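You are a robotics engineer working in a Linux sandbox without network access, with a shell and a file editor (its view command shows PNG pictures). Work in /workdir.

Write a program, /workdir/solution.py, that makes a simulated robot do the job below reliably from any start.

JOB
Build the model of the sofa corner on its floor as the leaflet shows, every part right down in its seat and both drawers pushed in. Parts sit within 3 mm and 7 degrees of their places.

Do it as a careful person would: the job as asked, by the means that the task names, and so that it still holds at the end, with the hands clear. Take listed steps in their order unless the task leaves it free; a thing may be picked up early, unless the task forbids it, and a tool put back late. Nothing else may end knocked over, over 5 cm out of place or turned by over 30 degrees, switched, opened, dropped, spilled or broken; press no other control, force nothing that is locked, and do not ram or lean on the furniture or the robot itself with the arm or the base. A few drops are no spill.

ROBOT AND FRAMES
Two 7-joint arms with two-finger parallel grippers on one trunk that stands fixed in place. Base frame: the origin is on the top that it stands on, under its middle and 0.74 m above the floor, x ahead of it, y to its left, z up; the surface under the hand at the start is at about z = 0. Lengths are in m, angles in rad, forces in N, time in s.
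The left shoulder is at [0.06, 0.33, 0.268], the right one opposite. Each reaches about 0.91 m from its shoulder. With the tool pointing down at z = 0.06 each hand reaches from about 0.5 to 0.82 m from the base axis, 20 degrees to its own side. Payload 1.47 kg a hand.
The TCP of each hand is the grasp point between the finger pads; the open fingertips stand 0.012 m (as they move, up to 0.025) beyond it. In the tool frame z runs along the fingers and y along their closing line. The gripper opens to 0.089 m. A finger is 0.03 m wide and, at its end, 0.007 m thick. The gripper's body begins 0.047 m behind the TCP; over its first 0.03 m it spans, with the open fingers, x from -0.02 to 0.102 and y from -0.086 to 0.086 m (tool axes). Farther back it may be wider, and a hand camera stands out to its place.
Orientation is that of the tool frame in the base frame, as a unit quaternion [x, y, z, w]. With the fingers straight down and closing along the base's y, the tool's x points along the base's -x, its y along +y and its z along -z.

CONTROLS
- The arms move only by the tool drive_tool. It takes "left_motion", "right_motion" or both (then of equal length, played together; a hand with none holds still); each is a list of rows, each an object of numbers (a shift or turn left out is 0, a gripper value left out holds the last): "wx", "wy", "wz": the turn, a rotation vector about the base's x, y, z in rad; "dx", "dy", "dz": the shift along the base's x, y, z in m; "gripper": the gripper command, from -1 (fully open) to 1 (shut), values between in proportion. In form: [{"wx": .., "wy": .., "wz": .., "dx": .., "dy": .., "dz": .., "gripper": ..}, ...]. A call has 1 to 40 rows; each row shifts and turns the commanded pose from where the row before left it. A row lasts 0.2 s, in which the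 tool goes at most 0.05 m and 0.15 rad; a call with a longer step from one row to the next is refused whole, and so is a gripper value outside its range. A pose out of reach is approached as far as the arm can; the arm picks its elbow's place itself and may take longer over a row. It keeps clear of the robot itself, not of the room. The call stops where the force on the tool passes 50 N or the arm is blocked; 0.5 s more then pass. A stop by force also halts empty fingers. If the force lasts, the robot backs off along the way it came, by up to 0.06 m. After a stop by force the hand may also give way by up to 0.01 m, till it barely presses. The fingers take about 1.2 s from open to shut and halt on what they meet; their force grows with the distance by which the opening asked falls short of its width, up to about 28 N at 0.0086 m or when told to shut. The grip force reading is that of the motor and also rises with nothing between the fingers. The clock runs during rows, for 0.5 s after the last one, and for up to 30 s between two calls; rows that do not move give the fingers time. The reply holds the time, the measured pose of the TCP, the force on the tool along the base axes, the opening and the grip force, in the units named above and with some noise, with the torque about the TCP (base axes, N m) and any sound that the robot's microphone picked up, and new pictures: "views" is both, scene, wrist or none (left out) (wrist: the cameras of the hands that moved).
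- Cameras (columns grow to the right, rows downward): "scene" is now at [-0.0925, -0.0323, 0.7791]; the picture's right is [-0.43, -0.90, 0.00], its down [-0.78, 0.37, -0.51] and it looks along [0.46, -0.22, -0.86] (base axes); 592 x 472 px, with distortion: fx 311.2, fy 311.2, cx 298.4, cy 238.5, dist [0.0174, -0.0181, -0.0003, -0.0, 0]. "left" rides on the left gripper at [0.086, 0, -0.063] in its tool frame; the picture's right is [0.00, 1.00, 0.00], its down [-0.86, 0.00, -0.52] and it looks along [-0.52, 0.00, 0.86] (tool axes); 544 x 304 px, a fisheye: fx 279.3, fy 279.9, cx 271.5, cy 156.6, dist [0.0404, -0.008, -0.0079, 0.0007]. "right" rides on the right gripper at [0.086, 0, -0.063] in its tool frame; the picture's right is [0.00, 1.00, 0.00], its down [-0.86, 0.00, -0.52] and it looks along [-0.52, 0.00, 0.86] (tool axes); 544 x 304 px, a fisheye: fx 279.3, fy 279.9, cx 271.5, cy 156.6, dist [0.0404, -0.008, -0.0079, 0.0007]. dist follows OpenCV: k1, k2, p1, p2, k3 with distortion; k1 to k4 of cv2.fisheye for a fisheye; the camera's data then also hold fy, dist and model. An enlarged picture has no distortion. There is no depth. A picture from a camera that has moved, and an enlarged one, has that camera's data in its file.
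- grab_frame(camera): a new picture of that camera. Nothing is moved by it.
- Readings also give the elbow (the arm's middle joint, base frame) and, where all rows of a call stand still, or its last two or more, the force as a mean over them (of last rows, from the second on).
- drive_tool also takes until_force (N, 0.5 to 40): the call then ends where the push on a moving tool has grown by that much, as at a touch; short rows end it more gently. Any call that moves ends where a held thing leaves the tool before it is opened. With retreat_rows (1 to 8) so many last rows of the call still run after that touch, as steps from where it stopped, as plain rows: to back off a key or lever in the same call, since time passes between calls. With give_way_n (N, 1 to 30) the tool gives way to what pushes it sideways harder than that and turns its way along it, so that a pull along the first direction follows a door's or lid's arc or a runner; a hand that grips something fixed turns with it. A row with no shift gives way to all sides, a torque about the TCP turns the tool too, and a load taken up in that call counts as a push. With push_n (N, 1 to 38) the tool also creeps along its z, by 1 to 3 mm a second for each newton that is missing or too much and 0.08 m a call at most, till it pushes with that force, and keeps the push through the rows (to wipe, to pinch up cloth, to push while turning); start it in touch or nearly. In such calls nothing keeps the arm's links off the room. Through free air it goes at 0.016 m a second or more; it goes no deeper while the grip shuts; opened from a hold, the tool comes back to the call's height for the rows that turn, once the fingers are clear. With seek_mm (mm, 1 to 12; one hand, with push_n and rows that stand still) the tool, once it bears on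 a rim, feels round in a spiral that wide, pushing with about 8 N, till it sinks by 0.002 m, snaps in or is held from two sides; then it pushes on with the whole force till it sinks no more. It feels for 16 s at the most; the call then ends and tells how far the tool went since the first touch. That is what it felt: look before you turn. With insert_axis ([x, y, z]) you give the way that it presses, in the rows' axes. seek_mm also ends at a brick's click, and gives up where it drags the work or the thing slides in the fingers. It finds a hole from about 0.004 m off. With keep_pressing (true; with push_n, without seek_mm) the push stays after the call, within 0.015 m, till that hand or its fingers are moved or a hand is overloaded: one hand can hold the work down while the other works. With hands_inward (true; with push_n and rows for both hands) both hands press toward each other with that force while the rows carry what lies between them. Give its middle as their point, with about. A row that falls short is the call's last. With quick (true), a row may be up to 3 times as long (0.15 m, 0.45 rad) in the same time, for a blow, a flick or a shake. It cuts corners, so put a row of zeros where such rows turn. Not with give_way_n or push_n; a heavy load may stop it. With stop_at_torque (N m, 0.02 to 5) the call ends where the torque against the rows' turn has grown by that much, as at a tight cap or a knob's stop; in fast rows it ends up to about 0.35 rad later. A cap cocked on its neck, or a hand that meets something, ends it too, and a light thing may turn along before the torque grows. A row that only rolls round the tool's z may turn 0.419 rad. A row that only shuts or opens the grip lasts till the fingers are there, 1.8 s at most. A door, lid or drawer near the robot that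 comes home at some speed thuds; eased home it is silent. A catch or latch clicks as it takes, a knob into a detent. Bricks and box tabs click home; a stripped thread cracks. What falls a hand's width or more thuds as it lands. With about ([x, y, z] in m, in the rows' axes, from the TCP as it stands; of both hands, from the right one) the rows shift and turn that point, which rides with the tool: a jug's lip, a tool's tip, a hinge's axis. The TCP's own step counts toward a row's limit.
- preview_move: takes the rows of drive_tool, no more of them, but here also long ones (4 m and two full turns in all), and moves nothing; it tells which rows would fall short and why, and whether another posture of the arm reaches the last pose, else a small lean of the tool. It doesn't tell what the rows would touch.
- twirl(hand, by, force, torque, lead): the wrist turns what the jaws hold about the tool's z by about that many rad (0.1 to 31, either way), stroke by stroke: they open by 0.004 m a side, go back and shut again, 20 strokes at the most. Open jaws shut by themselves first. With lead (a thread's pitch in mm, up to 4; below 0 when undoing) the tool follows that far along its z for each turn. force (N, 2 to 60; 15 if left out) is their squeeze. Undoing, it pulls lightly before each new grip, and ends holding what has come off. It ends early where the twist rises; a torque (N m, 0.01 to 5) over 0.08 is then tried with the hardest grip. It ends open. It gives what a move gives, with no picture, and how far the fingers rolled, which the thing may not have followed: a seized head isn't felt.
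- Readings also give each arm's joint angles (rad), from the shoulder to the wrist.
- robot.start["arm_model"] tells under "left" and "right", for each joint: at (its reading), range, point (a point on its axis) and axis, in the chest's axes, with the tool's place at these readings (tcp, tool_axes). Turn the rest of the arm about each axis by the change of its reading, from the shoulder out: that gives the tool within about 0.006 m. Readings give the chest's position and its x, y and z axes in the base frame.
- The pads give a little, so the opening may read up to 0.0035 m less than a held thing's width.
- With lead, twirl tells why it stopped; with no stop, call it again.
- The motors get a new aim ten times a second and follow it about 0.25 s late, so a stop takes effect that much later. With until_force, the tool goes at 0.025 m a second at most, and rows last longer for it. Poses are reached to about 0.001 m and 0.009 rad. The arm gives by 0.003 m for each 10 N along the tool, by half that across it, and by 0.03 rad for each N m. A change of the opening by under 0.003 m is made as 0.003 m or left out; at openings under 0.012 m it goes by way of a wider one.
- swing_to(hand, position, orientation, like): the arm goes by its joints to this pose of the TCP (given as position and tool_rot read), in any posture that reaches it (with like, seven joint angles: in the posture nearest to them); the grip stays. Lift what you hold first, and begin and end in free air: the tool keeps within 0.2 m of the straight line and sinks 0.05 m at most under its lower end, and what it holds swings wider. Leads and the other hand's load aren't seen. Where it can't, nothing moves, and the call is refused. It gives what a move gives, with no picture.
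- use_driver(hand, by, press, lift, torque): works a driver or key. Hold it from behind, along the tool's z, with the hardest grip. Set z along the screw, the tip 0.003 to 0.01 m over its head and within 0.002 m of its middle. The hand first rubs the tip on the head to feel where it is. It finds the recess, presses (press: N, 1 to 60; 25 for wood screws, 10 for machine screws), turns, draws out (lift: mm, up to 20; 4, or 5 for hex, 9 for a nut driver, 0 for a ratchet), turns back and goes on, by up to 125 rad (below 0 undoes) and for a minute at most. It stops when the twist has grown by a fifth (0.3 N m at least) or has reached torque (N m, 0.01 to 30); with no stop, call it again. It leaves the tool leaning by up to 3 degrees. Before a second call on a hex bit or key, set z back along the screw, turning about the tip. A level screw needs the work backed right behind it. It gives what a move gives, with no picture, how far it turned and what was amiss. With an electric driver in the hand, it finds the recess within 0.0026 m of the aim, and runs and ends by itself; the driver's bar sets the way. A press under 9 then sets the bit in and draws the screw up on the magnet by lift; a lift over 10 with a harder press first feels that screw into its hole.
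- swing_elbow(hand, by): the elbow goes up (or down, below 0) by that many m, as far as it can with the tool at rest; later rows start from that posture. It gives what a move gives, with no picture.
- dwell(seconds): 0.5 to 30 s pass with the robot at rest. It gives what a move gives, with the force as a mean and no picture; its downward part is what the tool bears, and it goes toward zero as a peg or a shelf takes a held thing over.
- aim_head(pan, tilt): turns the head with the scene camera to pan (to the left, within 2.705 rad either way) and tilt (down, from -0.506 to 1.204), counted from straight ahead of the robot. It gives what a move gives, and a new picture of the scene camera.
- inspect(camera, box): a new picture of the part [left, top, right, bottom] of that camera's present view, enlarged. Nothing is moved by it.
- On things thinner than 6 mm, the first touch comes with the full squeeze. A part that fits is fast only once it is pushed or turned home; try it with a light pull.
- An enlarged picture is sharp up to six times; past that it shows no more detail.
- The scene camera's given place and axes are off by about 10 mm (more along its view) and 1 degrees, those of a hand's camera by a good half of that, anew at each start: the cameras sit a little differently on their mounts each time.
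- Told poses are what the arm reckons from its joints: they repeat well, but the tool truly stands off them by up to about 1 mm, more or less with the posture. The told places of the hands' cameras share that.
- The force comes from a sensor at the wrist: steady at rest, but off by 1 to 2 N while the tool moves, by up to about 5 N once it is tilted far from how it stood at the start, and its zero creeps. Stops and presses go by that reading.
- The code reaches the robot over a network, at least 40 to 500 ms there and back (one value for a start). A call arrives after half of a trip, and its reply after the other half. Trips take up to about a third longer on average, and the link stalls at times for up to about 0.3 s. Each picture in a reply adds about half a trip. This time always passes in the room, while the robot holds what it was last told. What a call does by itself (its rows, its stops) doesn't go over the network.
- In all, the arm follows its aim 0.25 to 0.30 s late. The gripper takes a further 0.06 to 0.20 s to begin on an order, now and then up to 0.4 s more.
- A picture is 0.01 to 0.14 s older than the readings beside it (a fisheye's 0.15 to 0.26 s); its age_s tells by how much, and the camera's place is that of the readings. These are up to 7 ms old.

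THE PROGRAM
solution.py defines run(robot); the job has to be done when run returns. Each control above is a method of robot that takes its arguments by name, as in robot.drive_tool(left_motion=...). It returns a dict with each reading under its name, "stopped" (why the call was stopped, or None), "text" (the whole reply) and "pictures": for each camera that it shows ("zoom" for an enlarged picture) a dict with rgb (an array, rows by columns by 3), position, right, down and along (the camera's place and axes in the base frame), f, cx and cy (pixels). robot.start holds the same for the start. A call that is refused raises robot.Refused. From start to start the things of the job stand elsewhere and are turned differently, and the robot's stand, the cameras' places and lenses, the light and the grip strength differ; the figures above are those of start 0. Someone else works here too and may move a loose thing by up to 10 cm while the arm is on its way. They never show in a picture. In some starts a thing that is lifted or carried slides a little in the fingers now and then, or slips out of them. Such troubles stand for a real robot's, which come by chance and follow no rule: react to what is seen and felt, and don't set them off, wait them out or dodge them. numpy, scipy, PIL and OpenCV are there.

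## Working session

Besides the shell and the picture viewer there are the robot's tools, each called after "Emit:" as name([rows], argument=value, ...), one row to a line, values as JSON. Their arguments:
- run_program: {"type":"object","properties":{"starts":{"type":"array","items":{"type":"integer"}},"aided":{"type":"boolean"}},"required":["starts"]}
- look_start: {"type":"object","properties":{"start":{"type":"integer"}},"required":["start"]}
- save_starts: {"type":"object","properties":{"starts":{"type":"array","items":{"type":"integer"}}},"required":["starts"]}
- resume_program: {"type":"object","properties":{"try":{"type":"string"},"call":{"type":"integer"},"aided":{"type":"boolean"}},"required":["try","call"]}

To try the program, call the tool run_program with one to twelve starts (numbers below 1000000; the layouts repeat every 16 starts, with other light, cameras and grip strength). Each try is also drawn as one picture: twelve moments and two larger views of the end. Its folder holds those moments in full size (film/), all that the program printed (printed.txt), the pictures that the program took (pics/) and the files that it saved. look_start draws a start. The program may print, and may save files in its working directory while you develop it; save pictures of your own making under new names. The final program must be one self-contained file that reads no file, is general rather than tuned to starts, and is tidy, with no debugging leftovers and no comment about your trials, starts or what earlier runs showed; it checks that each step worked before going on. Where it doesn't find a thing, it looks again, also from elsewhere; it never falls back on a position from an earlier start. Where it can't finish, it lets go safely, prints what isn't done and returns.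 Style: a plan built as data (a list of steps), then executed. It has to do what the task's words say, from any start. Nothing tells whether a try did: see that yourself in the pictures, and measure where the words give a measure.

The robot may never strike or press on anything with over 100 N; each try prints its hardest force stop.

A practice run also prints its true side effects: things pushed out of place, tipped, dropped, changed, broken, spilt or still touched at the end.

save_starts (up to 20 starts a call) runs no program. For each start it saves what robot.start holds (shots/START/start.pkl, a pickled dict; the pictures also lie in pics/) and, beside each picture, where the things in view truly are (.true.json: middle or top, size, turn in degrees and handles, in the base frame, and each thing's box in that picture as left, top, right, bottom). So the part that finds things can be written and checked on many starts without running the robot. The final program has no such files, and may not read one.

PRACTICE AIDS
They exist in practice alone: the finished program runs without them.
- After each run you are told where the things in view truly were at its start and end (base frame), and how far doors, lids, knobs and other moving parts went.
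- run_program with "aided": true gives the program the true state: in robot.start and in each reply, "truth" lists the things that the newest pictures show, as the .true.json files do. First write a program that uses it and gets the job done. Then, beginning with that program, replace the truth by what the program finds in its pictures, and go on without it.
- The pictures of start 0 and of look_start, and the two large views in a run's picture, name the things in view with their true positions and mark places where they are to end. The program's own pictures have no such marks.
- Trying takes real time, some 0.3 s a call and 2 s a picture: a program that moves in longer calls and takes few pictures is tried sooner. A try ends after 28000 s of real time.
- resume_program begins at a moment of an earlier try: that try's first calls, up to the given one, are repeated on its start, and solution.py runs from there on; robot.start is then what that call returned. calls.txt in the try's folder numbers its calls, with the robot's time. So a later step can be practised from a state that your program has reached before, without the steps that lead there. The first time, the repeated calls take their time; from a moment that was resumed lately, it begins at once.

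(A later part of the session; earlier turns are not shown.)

```bash
cd /workdir && cat src/i_grasp.py
```

```text
# ---------------------------------------------------------------------------
# Choosing the hand, the grasp and the way for carrying a part
# ---------------------------------------------------------------------------

PAD_HALF, PAD_LENGTH = 15 * MM, 30 * MM
STEEPEST = 62 * DEG
MARGINS = {9 * MM: 0.0, 5 * MM: 0.15, 2.5 * MM: 0.5}      # how far each finger stands off the part, and the cost
LEAST_ROOM = 1.4 * MM
BERTHS = 21 * MM, 8 * MM    # the room between the hand and the robot's body: what it always allows, and what it may
IN_PLACE, IN_LINE = 3 * MM, 4 * DEG
PITCHES = 15, 5         # degrees between the holds that are tried, at first and in a tight place
EVERY = slice(None)
REGRIP = 4.0            # the cost of one more carry


@dataclass
class Holds:
    """Ways to hold a part: tool frames in its frame, with the width gripped, the cost and a number for each orientation."""
    frames: np.ndarray
    widths: np.ndarray
    costs: np.ndarray
    groups: np.ndarray


@functools.cache
def holds_of(kind, pitch):
    """The holds on a kind of part, at so many degrees from one another round each closing line."""
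    found, group = [], 0
    for rank, (axis, *ranges) in enumerate(kind.grips):
        low, high = np.array(ranges).T * MM
        width, size = high[axis] - low[axis], (high - low) * (np.arange(3) != axis)
        cells = np.clip(size // MM, 1, 40).astype(int)
        face = (np.indices(cells).reshape(3, -1).T + 0.5) / cells * size - size / 2
        area = np.prod(np.delete(size, axis))
        signs = (1,) if kind.turns == ROUND and axis != Z else BOTH
        angles = (0,) if kind.turns == ROUND and axis == Z else np.arange(0, 360, pitch) * DEG
        for sign, angle in itertools.product(signs, angles):
            y = sign * np.eye(3)[axis]
            z = Rotation.from_rotvec(angle * y).apply(np.roll(y, 1))
            turn = np.c_[np.cross(y, z), y, z]
            across, _, along = (face @ turn).T
            spacing = max(4 * MM if area > 100e-6 else 2 * MM, across.max() / 10)
            shift, tip = grid((min(across.max() + 9 * MM, 0.05), spacing), (14 * MM, 2 * MM)).T
            tip = tip + 18 * MM - np.abs(size @ np.abs(z)) / 2
            touch = (np.abs(across - shift[:, None]) < PAD_HALF) & (np.abs(along - tip[:, None] + PAD_LENGTH / 2) < PAD_LENGTH / 2)
            share = touch.mean(1) * area / min(area, 420e-6)
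            middle = touch @ face / np.maximum(touch.sum(1, keepdims=True), 1)
            lever = norm((middle + (low + high) / 2 - kind.shape.middle)[:, :2], axis=1)
            cost = 1.5 * np.clip(1 - share, 0, 1) + lever / 0.04 + 0.4 * np.abs(middle @ turn[:, 0] - shift) / PAD_HALF + 0.4 * rank
            cost += 0.2 * np.abs(tip - middle @ z - 9 * MM) / PAD_LENGTH
            frames = np.tile(frame(turn=turn), (len(tip), 1, 1))
            frames[:, :3, 3] = (low + high) / 2 + np.outer(shift, turn[:, 0]) + np.outer(tip - fingertip(width), z)
            good = touch.mean(1) > min(0.5, 45e-6 / area)
            for gap in (width + 2 * MM, width + 10 * MM):
                good &= clearance(carried(frames, hand_blocks(gap)), kind.blocks, 2 * MM) > 0.4 * MM
            good &= clearance(carried(frames, hand_blocks(width)[6:]), kind.blocks, 6 * MM) > 5 * MM
            found.append((frames[good], np.full(good.sum(), width), cost[good], np.full(good.sum(), group)))
            group += 1
    return Holds(*map(np.concatenate, zip(*found)))


def spins(turns):
    count = 24 if turns == ROUND else turns
    return np.array([upright(0, 0, 0, 2 * np.pi * k / count) for k in range(count)])


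def hand_room(tools, gaps, obstacles, far=8 * MM):
    """The least clearance of the hand at these frames, with the fingers at any of the gaps."""
    batches = np.array_split(tools, 1 + tools.size // 50000)
    return np.min([np.concatenate([clearance(carried(batch, hand_blocks(gap)), obstacles, far) for batch in batches]) for gap in gaps], 0)


def stances(tools, widths, obstacles):
    """The cost of standing at each tool frame (a row for each hold), and the best opening of the fingers there."""
    tilt = np.arccos(np.clip(-tools[..., 2, 2], -1, 1))
    lean = np.abs(tools[..., 2, 1])
    usable = (tilt < STEEPEST) & (lean < 0.55)
    costs, openings = np.full(usable.shape, np.inf), np.zeros(usable.shape)
    for width in np.unique(widths):
        these = usable & (widths == width)[:, None]
        height, shut = hand_room(tools[these], [width], [TABLE]), hand_room(tools[these], [width], obstacles)
        for margin, price in MARGINS.items():
            gap = min(width + 2 * margin, OPEN)
            room = np.minimum(shut, hand_room(tools[these], [gap], obstacles))
            low = np.minimum(height, hand_room(tools[these], [gap], [TABLE]))
            cost = price + 1.2 * (1 - room / (8 * MM)) ** 2 + 0.6 * np.clip(1 - low / (4 * MM), 0, 1) + (1.2 * tilt + 3 * lean)[these]
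            cost[np.minimum(room, low) < LEAST_ROOM] = np.inf
            openings[these] = np.where(cost < costs[these], gap, openings[these])
            costs[these] = np.minimum(cost, costs[these])
    return costs, openings


def outlook(holds, pose, turns, usable, obstacles):
    """The tool frames of the usable holds on a part at this pose, a column for each turn; their costs and openings."""
    tools = pose @ spins(turns) @ holds.frames[usable, None]
    return tools, *stances(tools, holds.widths[usable], obstacles)


@functools.cache
def table_holds(kind, pitch):
    """For each way that a part can rest, the holds in which it can be taken from the bare table."""
    return [np.flatnonzero(np.isfinite(outlook(holds_of(kind, pitch), rest, own_turns(kind), EVERY, [])[1]).any(1)) for rest in kind.rests]


def own_turns(kind):
    """In how many turns a loose part may be taken to stand."""
    return ROUND if kind.turns == ROUND else 1


def shoving_tools(thing, way):
    """Frames of the shut hand with its tip on a flat thing's top or on the ground behind the thing; and their costs."""
    low, high = thing.corners[:, 2].min(), thing.corners[:, 2].max()
    rear = thing.middle - way * ((thing.middle - thing.corners) @ way).max()
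    points = [(*(rear - back * MM * way)[:2], low) for back in (5, 12, 22)]
    points += [(*thing.middle[:2], high)] * bool(high - low < 0.7 * np.median(thing.kind.shape.high - thing.kind.shape.low))
    leans = [(0, 0, 0)] + [(lean * np.cos(a), lean * np.sin(a), 0) for lean in (0.35, 0.65, 0.95) for a in np.arange(0, 360, 45) * DEG]
    turns = np.array([frame(turn=lean) @ pointing_down((0, 0, 0), yaw) for lean in leans for yaw in np.arange(0, 360, 30) * DEG])
    lowest = np.c_[np.clip(-10 * turns[:, 2, :2], -1, 1) * (16 * MM, 7 * MM), np.full(len(turns), fingertip(0))]
    turns[:, :3, 3] = -np.einsum("nij,nj->ni", turns[:, :3, :3], lowest)
    tools = np.concatenate([frame(point) @ turns for point in points])
    costs = np.arccos(np.clip(-tools[:, 2, 2], -1, 1)) + np.repeat([0.5 * (z == low) for _, _, z in points], len(turns))
    clear = hand_room(raised(tools, 3 * MM), [0.0], thing.blocks) > 2 * MM
    return tools[clear], costs[clear]


@dataclass
class Target:
    """Where a part is to go: its pose, the way of its last straight move, and in how many turns it may stand there."""
    pose: np.ndarray
    turns: int
    entry: np.ndarray


def in_place(thing, target):
    """The pose of the seat if the thing stands in it, else None."""
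    poses = target.pose @ spins(target.turns)
    pose = poses[np.argmax(np.einsum("nij,ij->n", poses[:, :3, :3], thing.pose[:3, :3]))]
    off = step_between(pose, thing.pose)
    turn = off[3:5] if target.turns == ROUND else off[3:]
    return pose if norm(off[:3]) < IN_PLACE and norm(turn) < IN_LINE else None


@dataclass
class Carry:
    arm: Arm
    thing: Thing
    width: float
    spin: np.ndarray        # how a round thing is taken to be turned where it stands
    hold: np.ndarray        # the tool in the thing's frame
    opening: float
    look: float             # how far above the grasp the hand stops to look
    landing: np.ndarray     # the thing's pose at the end
    standoff: np.ndarray    # from there to where the carrying ends
    release: float
    purpose: str = "seat"       # or "set down", or "shove"
    origin: np.ndarray = None   # where the thing was taken from

    @property
    def grasp(self):
        return self.thing.pose @ self.spin @ self.hold

    @property
    def lined_up(self):
        """Whether the thing already lies on a level way into its seat, from which it can't be lifted."""
        off = step_between(self.landing, self.thing.pose)
        nearest_point = np.clip(off[:3] @ self.standoff / (self.standoff @ self.standoff), 0, 1) * self.standoff
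        return abs(self.standoff[2]) < 1 * MM and norm(off[:3] - nearest_point) < 4 * MM and norm(off[3:]) < 0.15

    @property
    def stances(self):
        """The arm and its tool frame at the two ends."""
        return [(self.arm, self.grasp), (self.arm, self.landing @ self.hold)]


class Planner:
    def __init__(self, room, mover):
        self.room, self.mover = room, mover
        self.begin()

    def begin(self, bold=False):
        """Forget what has been tried. A bold planner tries more grasps, also close to the robot's body."""
        self.failures, self.used_places, self.shoves = [], set(), 0
        self.berth, self.pitch = BERTHS[bold], PITCHES[bold]

    def choose(self, parts, target):
        """The carry that best brings one of these parts nearer to the target, or None."""
        makeshifts = [self.shove, self.clearing][::1 if self.shoves < 2 else -1]
        plans = [functools.partial(self.carry, target=target), functools.partial(self.detour, target=target), *makeshifts]
        return next(filter(None, (plan(thing) for plan in plans for thing in parts)), None)

    def misgivings(self, arm, tools):
        """The cost of standing near where this arm has failed; twice in much the same way, or often, rules it out."""
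        total = np.zeros(len(tools))
        for failed in (tool for who, tool in self.failures if who is arm):
            angle = np.arccos(np.clip((np.einsum("nij,ij->n", tools[:, :3, :3], failed[:3, :3]) - 1) / 2, -1, 1))
            total += np.exp(-(norm(tools[:, :3, 3] - failed[:3, 3], axis=1) / 0.08) ** 4) * (0.22 + 0.5 * np.exp(-(angle / 0.5) ** 2))
        return np.where(total < 1, 4 * total, np.inf)

    def reach_costs(self, arm, tools, costs, openings, groups):
        """The costs of these stances with what is awkward in them for this arm, and its last joint's angle."""
        costs, obstacles = costs.copy(), self.mover.obstacles(arm)
        for gap in np.unique(openings[np.isfinite(costs)]):
            these = np.isfinite(costs) & (openings == gap)
            room = hand_room(tools[these], [gap], self.mover.robot_blocks(arm), 0.03)
            costs[these] += np.where(room > self.berth, np.interp(room, (0, BERTHS[0], 0.03), (12, 1, 0)), np.inf)
            costs[these] += self.misgivings(arm, tools[these])
        result, roll = np.full(costs.shape, np.inf), np.zeros(costs.shape)
        cells = [(rows, rows[costs[rows, column].argmin()], column) for rows in (np.flatnonzero(groups == g) for g in np.unique(groups))
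                 for column in range(costs.shape[1]) if np.isfinite(costs[rows, column]).any()]
        if cells:
            goals = np.array([tools[row, column] for _, row, column in cells])
            q, miss = arm.chain.solve(goals, arm.chain.above(goals), 14)
            room = self.mover.arm_room(arm, q, obstacles)
            reach = norm(arm.chain.forward(q)[1][:, 4] - arm.chain.points[0], axis=1)
            cost = np.clip(1 - room / 0.02, 0, 1) + np.clip(reach - 0.5, 0, 1) / 0.2 + 0.1 * np.abs(q[:, 6]) + 0.15 * arm.parked
            for (rows, _, column), c, angle in zip(cells, np.where((miss < 1 * MM) & (room >= 0), cost, np.inf), q[:, 6]):
                result[rows, column], roll[rows, column] = c, angle
        return costs + result, roll

    def standoff(self, thing, target):
        """The shortest step back from the target that leaves the thing clear of everything."""
        obstacles = self.room.blocks([thing])
        for more in np.arange(12, 120, 4) * MM:
            step = -target.entry - more * unit(target.entry)
            if clearance(carried(shifted(target.pose, step), thing.kind.bulk), obstacles) > 6 * MM:
                break
        return step

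    def options(self, thing, target):
        """The grasps that suit both ends, best first."""
        kind, holds, obstacles = thing.kind, holds_of(thing.kind, self.pitch), self.room.blocks([thing])[1:]
        picks, pick_costs, openings = outlook(holds, thing.pose, own_turns(kind), EVERY, obstacles)
        usable = np.flatnonzero(np.isfinite(pick_costs).any(1))
        places, place_costs, releases = outlook(holds, target.pose, target.turns, usable, obstacles)
        picks, pick_costs, openings, groups = picks[usable], pick_costs[usable], openings[usable], holds.groups[usable]
        pick_costs[np.isinf(place_costs).all(1)] = np.inf
        open_ones = np.isfinite(pick_costs)
        sight_lines = capsule(picks[open_ones, :3] @ (*CAMERA_PLACE, 1), thing.middle, 0.0)
        pick_costs[open_ones] += 1.5 * (clearance(sight_lines[:, None], obstacles, 4 * MM) < 3 * MM)
        place_costs += 1.0 * np.clip(places[..., :3, 0] @ unit(target.entry) * (target.entry[2] == 0), 0, 1)
        standoff, found = self.standoff(thing, target), []
        for arm in self.mover.working_arms:
            pick, pick_roll = self.reach_costs(arm, picks, pick_costs, openings, groups)
            place, place_roll = self.reach_costs(arm, places, place_costs, releases, groups)
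            for rows in (np.flatnonzero(groups == group) for group in np.unique(groups)):
                total = ((holds.costs[usable[rows], None] + pick[rows])[:, :, None] + place[rows, None]
                         + 0.1 * np.abs(pick_roll[rows, :, None] - place_roll[rows, None]))
                found += [(total[:, i, j].min(), arm, rows[total[:, i, j].argmin()], i, j) for i, j in np.argwhere(np.isfinite(total).any(0))]
        for _, arm, row, i, j in sorted(found, key=lambda option: option[0]):
            yield Carry(arm, thing, holds.widths[usable[row]], spins(own_turns(kind))[i], holds.frames[usable[row]],
                        openings[row, i], 0.0, target.pose @ spins(target.turns)[j], standoff, releases[row, j])

    def carry(self, thing, target, tries=14):
        """A way to take the thing to the target in one grasp, or None."""
        barred = set()
        for carry in self.options(thing, target):
            ends = [(end, arm, carry.width, *np.round(tool[:3, :3].ravel() * 6)) for end, (arm, tool) in enumerate(carry.stances)]
            if barred.isdisjoint(ends):
                q = self.reach_grasp(carry)
                if q is not None and self.reach_landing(carry, q):
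                    return carry
                barred.add(ends[q is not None])
                if len(barred) >= tries:
                    break
        return None

    def reach_grasp(self, carry):
        """The arm's posture at the grasp if it gets there, by way of a halt above it."""
        arm, grasp = carry.arm, carry.grasp
        tips = apply(grasp, (0, 0, fingertip(carry.opening)))[2]
        for above in (0.035, 0.06, 0.02, 0.1):
            carry.look = carry.thing.corners[:, 2].max() + above - tips
            for _, q in self.mover.approaches(arm, raised(grasp, carry.look), carry.opening)[:1]:
                return self.mover.line(arm, raised(grasp, carry.look), q, grasp)
        return None

    def reach_landing(self, carry, q):
        place = carry.landing @ carry.hold
        hover = shifted(place, carry.standoff)
        if carry.lined_up:
            return self.mover.line(carry.arm, carry.grasp, q, hover) is not None
        routes = self.mover.routes(carry.arm, carry.grasp, q, hover, carry.width, (carry.thing, inv(carry.hold)))
        return any(self.mover.line(carry.arm, hover, q, place) is not None for _, q in routes[:2])

    def free_spots(self, thing, near):
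        """Points on the bare table with room round them, those near a point first."""
        spots = grid((0.24, 0.03), (0.6, 0.03), (0, 1)) + (0.34, 0, 0)
        posts = capsule(spots, spots + 0.15 * UP, thing.kind.shape.radius)[:, None]
        room = clearance(posts, self.room.blocks([thing])[1:], 0.09)
        chosen = []
        for index in np.argsort(norm(spots - near, axis=1) - 5 * room):
            if len(chosen) < 4 and room[index] > 0.01 and all(norm(spots[index] - other) > 0.1 for other in chosen):
                chosen.append(spots[index])
        return chosen

    def prospects(self, thing, pose, turns, usable):
        """The cost of each arm's taking the thing in each hold at this pose, the hold's own cost halved."""
        holds = holds_of(thing.kind, self.pitch)
        tools, costs, openings = outlook(holds, pose, turns, usable, self.room.blocks([thing])[1:])
        result = np.full((len(self.mover.working_arms), len(holds.costs)), np.inf, np.float32)
        for row, arm in zip(result, self.mover.working_arms):
            row[usable] = self.reach_costs(arm, tools, costs, openings, holds.groups[usable])[0].min(1)
        return (result + holds.costs / 2).ravel()

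    def stopovers(self, thing, target, rest_count):
        """Places on the table by way of which the thing gets to the target, best first; and which lead straight there."""
        kind, turns = thing.kind, own_turns(thing.kind)
        here, goal = self.prospects(thing, thing.pose, turns, EVERY), self.prospects(thing, target.pose, target.turns, EVERY)
        between = np.array([0.42, np.clip((thing.middle[1] + target.pose[1, 3]) / 2, -0.2, 0.2), 0])
        places, costs = [], []
        for spot, rest in itertools.product(self.free_spots(thing, between), range(rest_count)):
            model = Thing(kind, kind.rests[rest])
            for yaw in (0,) if spins_freely(model) else np.array((-90, 0, 90, 180)) * DEG:
                pose = upright(*spot, yaw) @ model.pose
                if tuple(np.round(pose.ravel(), 2)) not in self.used_places:
                    places.append(Target(pose, turns, -2 * MM * UP))
                    costs.append(self.prospects(thing, pose, turns, table_holds(kind, self.pitch)[rest]) + 0.2 * (rest > len(kind.falls)))
        costs = np.reshape(costs, (len(places), len(here)))
        direct = to_go = (costs + goal).min(1)
        links = np.array([(costs + other).min(1) for other in costs]) + REGRIP
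        for _ in range(3 * bool(places)):
            to_go = np.minimum(to_go, (links + to_go).min(1))
        total = (costs + here).min(1) + to_go
        return [(places[k], to_go[k] == direct[k]) for k in np.argsort(total)[:np.isfinite(total).sum()]]

    def could_go_on(self, thing, place, target):
        """Whether the thing could be taken to the target from another place."""
        pose, thing.pose = thing.pose, place.pose
        try:
            return self.carry(thing, target, 4) is not None
        finally:
            thing.pose = pose

    def detour(self, thing, target):
        """A carry to a free place from which the target is easier to reach, or None."""
        for rest_count in (1, len(thing.kind.rests))[int(thing.pose[2, 2] < 0.9):]:
            for place, direct in self.stopovers(thing, target, rest_count)[:8]:
                carry = self.carry(thing, place, 4)
                if carry and (not direct or self.could_go_on(thing, place, target)):
                    self.used_places.add(tuple(np.round(place.pose.ravel(), 2)))
                    carry.purpose = "set down"
                    return carry
        return None

    def clearing(self, thing):
        """A carry that takes a loose neighbour of the thing out of the hand's way, or None."""
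        def nearness(other):
            return clearance(other.blocks, thing.blocks, 0.2) - 0.5 * other.top

        others = [other for other in self.room.things if other.kind.grips and not other.seated and other is not thing]
        for other in sorted(others, key=nearness):
            carry = nearness(other) < 0.05 and other.kind is not WINDOW and self.detour(other, Target(other.pose, own_turns(other.kind), -2 * MM * UP))
            if carry:
                return carry
        return None

    def sweeps(self, thing):
        """The short, free ways over its support after which the thing can be gripped, best first, as frames along each."""
        holds, obstacles = holds_of(thing.kind, PITCHES[0]), self.room.blocks([thing])[1:]
        steps = grid((0.09, 0.015), (0.09, 0.015), (0, 1))
        sweeps = np.array([[frame(share * step) for share in np.linspace(0, 1, 8)] for step in steps if 0.02 < norm(step) < 0.11])
        gaps = clearance(carried(sweeps @ raised(thing.pose, 2 * MM), thing.kind.bulk), obstacles)
        sweeps = sweeps[(gaps >= np.minimum(gaps[:, :1] - 0.2 * MM, 4 * MM)).all(1)]
        usable = np.flatnonzero(np.isfinite(outlook(holds, thing.pose, 1, EVERY, [])[1]))
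        usable = usable[::1 + len(usable) // 300]
        tools = sweeps[:, -1] @ thing.pose @ holds.frames[usable, None]
        costs = stances(tools, holds.widths[usable], obstacles)[0] + holds.costs[usable, None]
        costs += 60 * (0.06 - hand_room(tools, [OPEN / 2], [*TRUNK, *(arm.chain.column for arm in self.mover.rig.arms)], 0.06))
        costs = costs.min(0, initial=np.inf) + 10 * norm(sweeps[:, -1, :3, 3], axis=1)
        return sweeps[np.argsort(costs)[:np.isfinite(costs).sum()]]

    def shove(self, thing):
        """A way to shift the thing with the shut fingers to where the hand has more room, or None."""
        obstacles = self.room.blocks([thing])[1:]
        for sweep in self.sweeps(thing)[:16]:
            tools, costs = shoving_tools(thing, unit(sweep[-1, :3, 3]))
            for along in sweep:
                room = hand_room(raised(along @ tools, 4 * MM), [0.0], obstacles)
                tools, costs = tools[room > 2.5 * MM], (costs - room / (8 * MM) / len(sweep))[room > 2.5 * MM]
            ends, found = np.stack([tools, sweep[-1] @ tools], 1), []
            for arm in self.mover.working_arms:
                total = self.reach_costs(arm, ends, np.c_[costs, costs], np.zeros(ends.shape[:2]), np.arange(len(ends)))[0].sum(1)
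                found += [(cost, arm, tool) for cost, tool in zip(total, tools) if cost < np.inf]
            for _, arm, tool in sorted(found, key=lambda option: option[0])[:5]:
                carry = Carry(arm, thing, 0.0, np.eye(4), inv(thing.pose) @ tool, 0.0, 0.0, sweep[-1] @ thing.pose, 0 * UP, 0.0, "shove")
                q = self.reach_grasp(carry)
                if q is not None and self.mover.line(arm, tool, q, sweep[-1] @ tool) is not None:
                    self.shoves += 1
                    return carry
        return None
```

```bash
cd /workdir && cat src/k_plan.py src/e_robot.py
```

```text
# ---------------------------------------------------------------------------
# The plan, in the leaflet's order
# ---------------------------------------------------------------------------

@dataclass(eq=False)
class Step:
    name: str
    kind: Kind
    carrier: Kind           # the part that holds the seat
    seat: tuple             # where the part's origin ends, in the carrier's frame (mm)
    travel: tuple           # its way from the mouth of the seat to the end (mm)


INTO_FLOOR, ONTO_PINS = (0, 0, -10), (0, 0, -7.8)
PLAN = [
    Step("rear left leg", LEG, FLOOR, (-66, 17, 20), INTO_FLOOR),
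    Step("rear right leg", LEG, FLOOR, (66, 17, 20), INTO_FLOOR),
    Step("front left leg", LEG, FLOOR, (-66, -17, 20), INTO_FLOOR),
    Step("front right leg", LEG, FLOOR, (66, -17, 20), INTO_FLOOR),
    Step("sofa base", BASE, FLOOR, (0, 0, 52), (0, 0, -6.6)),
    Step("left seat pad", PAD, BASE, (-32.7, -8.2, 16), ONTO_PINS),
    Step("right seat pad", PAD, BASE, (32.7, -8.2, 16), ONTO_PINS),
    Step("sofa back", BACK, BASE, (0, 21.2, 16), ONTO_PINS),
    Step("left armrest", ARMREST, BASE, (-75.2, -8.2, 16), ONTO_PINS),
    Step("right armrest", ARMREST, BASE, (75.2, -8.2, 16), ONTO_PINS),
    Step("left trestle", TRESTLE, FLOOR, (-32, -94, 20), INTO_FLOOR),
    Step("right trestle", TRESTLE, FLOOR, (32, -94, 20), INTO_FLOOR),
    Step("table top", TOP, FLOOR, (0, -94, 62), (0, 0, -8.6)),
    Step("lamp stand", STAND, FLOOR, (-120, 22, 20), INTO_FLOOR),
    Step("lampshade", SHADE, STAND, (0, 0, 100), (0, 0, -12)),
    Step("sideboard", SIDEBOARD, FLOOR, (152, 26, 20), INTO_FLOOR),
    Step("vase", VASE, SIDEBOARD, (26, 0, 70.4), (0, 0, -7)),
    Step("left drawer", DRAWER, SIDEBOARD, (-24, -9, 46.6), (0, 35, 0)),
    Step("right drawer", DRAWER, SIDEBOARD, (24, -9, 46.6), (0, 35, 0)),
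    Step("window", WINDOW, FLOOR, (0, 66, 20), INTO_FLOOR),
]

ATTEMPTS = 26           # looks and carries for one step
WATCHFUL = 6            # in so many of them, other loose parts are also checked on the way


class Unfinished(Exception):
    """A step can't be done."""


class Builder:
    """Works through the plan."""

    def __init__(self, robot):
        self.rig = Rig(robot)
        self.room = Room(self.rig)
        self.mover = Mover(self.rig, self.room)
        self.surveyor = Surveyor(self.rig, self.room, self.mover)
        self.planner = Planner(self.room, self.mover)
        self.worker = Worker(self.room, self.mover)
        self.done = {}          # for each step that is done, the part in its seat
        self.attempts = collections.Counter()
        self.lost = []          # parts to be looked for before anything else is done
        self.handled = False    # whether a part has been handled since the model was last looked over
        self.shaken = False     # whether something may have knocked the model since then

    def get_ready(self):
        self.surveyor.find_floor()
        self.surveyor.calibrate_hands()
        self.surveyor.calibrate_head()
        self.surveyor.find_leaflet()
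        self.surveyor.survey()

    @property
    def undone(self):
        return [step for step in PLAN if step.name not in self.done]

    def target(self, step):
        carrier = self.room.of(step.carrier)[0].pose
        return Target(carrier @ frame(np.array(step.seat) * MM), step.kind.turns, carrier[:3, :3] @ np.array(step.travel) * MM)

    def open_steps(self, kind):
        """The steps not yet done for parts of this kind whose seats are there to be filled."""
        return [step for step in self.undone if step.kind is kind
                and (step.carrier is FLOOR or any(thing.seated for thing in self.room.of(step.carrier)))]

    def fetch(self, carry, watchful):
        """Pick a part up and bring it to just before its landing."""
        self.worker.approach(carry)
        for thing in self.surveyor.absent([self.surveyor.hand_view(carry.arm)]) if watchful else ():
            raise Lost(thing, "has been moved")
        self.worker.pick(carry)
        self.worker.bring(carry)

    def advance(self, step, watchful):
        """Take a part to the seat, or make it easier to take there."""
        if not self.room.loose(step.kind):
            self.surveyor.take_stock()
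        parts, target = self.room.loose(step.kind), self.target(step)
        if not parts:
            raise Unfinished(f"no {step.kind.name} is to be seen")
        for thing in parts:
            if thing.doubt:
                self.surveyor.settle_doubt(thing)
        self.handled = True
        carry = self.planner.choose(parts, target)
        say(carry and carry.purpose, carry and describe(carry), "to", carry and carry.landing[:3, 3] * 1e3, carry and carry.landing[2, :3])
        if not carry:
            self.planner.begin(bold=True)
            raise Lost(parts[0], "can't be taken as it was seen")
        if carry.purpose == "shove":
            self.worker.approach(carry)
            self.worker.shove(carry)
            self.lost.append(carry.thing)
            return
        self.fetch(carry, watchful)
        if carry.purpose == "seat":
            self.worker.seat(carry, self.room.of(step.carrier)[0], target.entry)
            self.note_seated(carry.thing)
        else:
            self.worker.set_down(carry, carry.landing, carry.release)

    def note_seated(self, thing):
        """Count the step as done in whose seat the thing stands, if there is one."""
        for step in self.open_steps(thing.kind):
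            pose = in_place(thing, self.target(step))
            if pose is not None:
                thing.pose, thing.seated, self.done[step.name] = pose, True, thing

    def recover(self, lost):
        """Find a part again, in a seat near where it was lost or elsewhere."""
        seats = [self.target(step) for step in self.open_steps(lost.kind)]
        self.surveyor.look_again(lost, min(seats, key=lambda seat: norm(seat.pose[:3, 3] - lost.pose[:3, 3]), default=None))
        for thing in self.room.loose(lost.kind):
            self.note_seated(thing)

    def review(self):
        """Look the model over, and take the parts that seem to have left their seats off the list of what is done."""
        gone = self.surveyor.unseated()
        self.handled = self.shaken = False
        for step in reversed(PLAN):
            if self.done.get(step.name) in gone:
                print(f"{step.name}: it needs a closer look.")
                self.lost.append(self.done.pop(step.name))
                self.lost[-1].seated = False

    def attempt(self, step):
        """Do the next thing that is needed for this step."""
        self.attempts[step.name] += 1
        if self.attempts[step.name] > ATTEMPTS:
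            raise Unfinished(f"the {step.name} could not be put in its seat")
        mark(self, step)
        try:
            self.worker.free_hand()
            if self.lost:
                self.recover(self.lost.pop())
            elif self.shaken and self.done:
                self.review()
            else:
                self.advance(step, self.attempts[step.name] <= WATCHFUL)
        except Trouble as trouble:
            print(f"{step.name}: {trouble}.")
            say("TROUBLE", trouble)
            self.planner.failures += trouble.blame
            self.shaken |= isinstance(trouble, Disturbed)
            if isinstance(trouble, Lost):
                self.shaken |= self.room.floor.lies_under(trouble.thing.middle, 0.1)
                self.lost.append(trouble.thing)

    def build(self):
        """Work on the first step that isn't done, till a last look bears out that all are."""
        self.get_ready()
        while self.undone:
            step = self.undone[0]
            self.planner.begin()
            while self.undone[:1] == [step]:
                self.attempt(step)
            if self.handled and not self.undone:
                self.review()

    def withdraw(self):
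        """Put down what is held, and take both hands away from the work."""
        for action in (self.worker.free_hand, self.mover.park_both):
            try:
                action()
            except Trouble as trouble:
                print(f"While withdrawing: {trouble}.")


def run(robot):
    builder = Builder(robot)
    ROOM[0] = builder.room
    try:
        builder.build()
    except (Trouble, Unfinished) as trouble:
        print(f"Stopped: {trouble}.")
    builder.withdraw()
    finish(builder)
    undone = ", ".join(step.name for step in builder.undone)
    print(f"Not done: {undone}." if undone else "The model is built.")


# ---------------------------------------------------------------------------
# The robot: arms, cameras and head
# ---------------------------------------------------------------------------

ROW_KEYS = ("dx", "dy", "dz", "wx", "wy", "wz")
CAMERA_PLACE = (0.086, 0.0, -0.063)
PARK_BEARING = 2.0
TRUNK = [capsule((0, 0, -0.05), (0, 0, 0.08), 0.052), block((-120, 66), (-26, 26), (40, 130), 5),
         capsule((0, 0, 0.1), (-0.135, 0, 0.6), 0.04)]


class Trouble(Exception):
    """Something went otherwise than planned. blame lists the stances, as (arm, tool frame), at which it did."""

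    def __init__(self, what, blame=()):
        super().__init__(what)
        self.blame = list(blame)


class Refusal(Trouble):
    """The robot would not carry out a call."""


class Disturbed(Trouble):
    """What is built may have been moved."""


class Lost(Trouble):
    """A part is not where it was thought to be."""

    def __init__(self, thing, how, blame=()):
        super().__init__(f"the {thing.kind.name} {how}", blame)
        self.thing = thing


def step_between(a, b):
    return np.r_[b[:3, 3] - a[:3, 3], turn_of(b @ inv(a))]


def stepped(T, step):
    return frame(T[:3, 3] + step[:3], Rotation.from_rotvec(step[3:]).as_matrix() @ T[:3, :3])


def as_rows(frames):
    return [dict(zip(ROW_KEYS, map(float, step_between(a, b)))) for a, b in zip(frames, frames[1:])]


def paced(frames, pace):
    """Frames along the same way, spaced so that no row is longer than pace."""
    steps = np.array([step_between(a, b) for a, b in zip(frames, frames[1:])])
    rows = np.maximum(norm(steps[:, :3], axis=1) / pace, norm(steps[:, 3:], axis=1) / 0.13)
    marks = np.r_[0, np.cumsum(rows + 1e-9)]
    places = np.interp(np.linspace(0, marks[-1], int(np.ceil(marks[-1])) + 1), marks, np.arange(len(marks)))
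    index = np.minimum(places.astype(int), len(steps) - 1)
    return [stepped(frames[i], (place - i) * steps[i]) for i, place in zip(index, places)]


def box_around(view, pixel, width, height):
    """A box of pixels about this one that lies within the picture."""
    half = np.minimum(np.array([width, height]) / 2, view.size / 2)
    middle = np.clip(pixel, half, view.size - half)
    return [int(round(v)) for v in (*(middle - half), *(middle + half))]


class Arm:
    """One arm with its hand and camera. aim is the tool frame that it was last told."""

    def __init__(self, rig, name):
        start = rig.robot.start
        self.rig, self.name = rig, name
        self.chain = Chain(start["arm_model"][name], frame(start["chest position"], np.array(start["chest axes"]).T))
        self.parking = self.chain.poised(np.sign(self.chain.foot[1]) * PARK_BEARING)
        self.parked = False
        self.aim = self.tool
        self.lens = View(start["pictures"][name])
        self.mount = frame(CAMERA_PLACE, (inv(self.tool) @ self.lens.told)[:3, :3])
        self.fix, self.table_tint = np.eye(4), None
        self.offsets = []
        self.centres = [0.0]    # where on the closing line the camera has seen the middles of gripped parts

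    def read(self, key):
        return self.rig.reading[f"{self.name}_{key}"]

    @property
    def tool(self):
        return frame(self.read("position"), Rotation.from_quat(self.read("tool_rot")).as_matrix())

    @property
    def q(self):
        return np.array(self.read("joint angles"))

    @property
    def gap(self):
        return self.read("finger_gap")

    @property
    def force(self):
        return np.array(self.read("ft_force"))

    def play(self, rows, **options):
        """Run rows; returns why they were stopped, if they were."""
        self.parked = False
        stopped = self.rig.call("drive_tool", **{f"{self.name}_motion": rows}, **options)["stopped"]
        for row in rows:
            self.aim = stepped(self.aim, np.array([row.get(key, 0.0) for key in ROW_KEYS]))
        lag = step_between(self.aim, self.tool)
        astray = stopped or "push_n" in options or norm(lag[:3]) > 3 * MM or norm(lag[3:]) > 0.03
        self.aim = stepped(self.aim, lag * (1.0 if astray else 0.2))
        return stopped

    def drive(self, *stretches, pace=0.045, rest=1, grip=None, **options):
        """Go along stretches of tool frames, with a halt between them; returns why it stopped short, if it did."""
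        rows, at = [], self.aim
        for stretch in stretches:
            frames = paced([at, *np.reshape(stretch, (-1, 4, 4))], pace)
            if np.abs(frames[-1] - at).max() > 1e-4:
                rows += [{}] * bool(rows) + as_rows(frames)
            at = frames[-1]
        rows += [{}] * max(rest, not rows)
        if grip is not None:
            rows[0] = {**rows[0], "gripper": float(np.clip(1 - 2 * grip / OPEN, -1, 1))}
        for first in range(0, len(rows), 40):
            stopped = self.play(rows[first:first + 40], **options)
            if stopped:
                return stopped
        return None

    def set_gap(self, gap):
        self.play([{"gripper": float(np.clip(1 - 2 * gap / OPEN, -1, 1))}])

    def can_follow(self, frames):
        """Whether the robot itself finds this way open."""
        reply = self.rig.call("preview_move", **{f"{self.name}_motion": as_rows([self.aim, *frames])})
        if "fall short" in reply["text"]: say("preview", reply["text"][:400].replace("\n", "|"))
        return "fall short" not in reply["text"]

    def swing(self, posture, splits=2):
        """Go to a posture by the joints, in shorter swings where the robot finds no way for a long one."""
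        T = self.chain.forward(posture)[0][0]
        self.parked = False
        try:
            stopped = self.rig.call("swing_to", hand=self.name, position=T[:3, 3].tolist(), like=posture.tolist(),
                                    orientation=Rotation.from_matrix(T[:3, :3]).as_quat().tolist())["stopped"]
        except Refusal:
            if not splits:
                raise
            self.swing(self.chain.poised((self.q[0] + posture[0]) / 2 * self.chain.sense, (self.q[6] + posture[6]) / 2), splits - 1)
            return self.swing(posture, splits - 1)
        self.aim = self.tool
        if stopped:
            raise Trouble(f"the {self.name} arm was stopped: {stopped}")

    def camera(self, tool):
        return tool @ self.mount @ self.fix

    def picture(self, middle, radius):
        """An enlarged picture from the hand that takes in a ball about this point."""
        local = apply(inv(self.camera(self.tool)), middle)
        width = np.clip(2 * self.lens.focal[0] * radius / norm(local), self.lens.size[0] / 6, self.lens.size[0] / 1.5)
        box = box_around(self.lens, self.lens.pixel(local), width, 40)
        picture = self.rig.call("inspect", camera=self.name, box=box)["pictures"]["zoom"]
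        self.offsets.append(picture["position"] - apply(self.tool, CAMERA_PLACE))
        view = View({**picture, "position": picture["position"] - np.mean(self.offsets, 0)}, self.fix)
        view.tool = view.told @ inv(self.mount)
        view.cover = [(Shape([box_with_margin(r) for r in finger_ranges(self.gap)]), view.tool)]
        view.bounds[:, 1] = np.clip(view.centre[1] + view.focal[1] * np.array((-0.78, 0.68)), 0, view.size[1] - 1)
        return view

    def wide_picture(self):
        return self.picture(apply(self.camera(self.tool), (0, 0, 0.4)), 1.0)


def box_with_margin(ranges):
    x, y, z = np.array(ranges, float)
    return box(x + (-1, 1), y + (-0.3, 0.3), z + (-1, 0))


class Rig:
    """The robot and its newest readings."""

    def __init__(self, robot):
        self.robot, self.reading = robot, robot.start
        self.arms = [Arm(self, "left"), Arm(self, "right")]
        self.head = View(robot.start["pictures"]["scene"])
        self.head_fix, self.table_tint = np.eye(4), None

    def call(self, control, **arguments):
        try:
            reply = getattr(self.robot, control)(**arguments)
        except self.robot.Refused as refusal:
            raise Refusal(f"{control} was refused: {refusal}") from refusal
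        if "left_position" in reply:
            self.reading = reply
        return reply

    def other(self, arm):
        return self.arms[arm is self.arms[0]]

    def turn_head(self, pan, tilt):
        self.head = View(self.call("aim_head", pan=pan, tilt=tilt)["pictures"]["scene"], self.head_fix)
        return self.head

    def picture(self, middle, zoom):
        """An enlarged picture from the head."""
        box = box_around(self.head, self.head.project(middle), *self.head.size / zoom)
        return View(self.call("inspect", camera="scene", box=box)["pictures"]["zoom"], self.head_fix)
```

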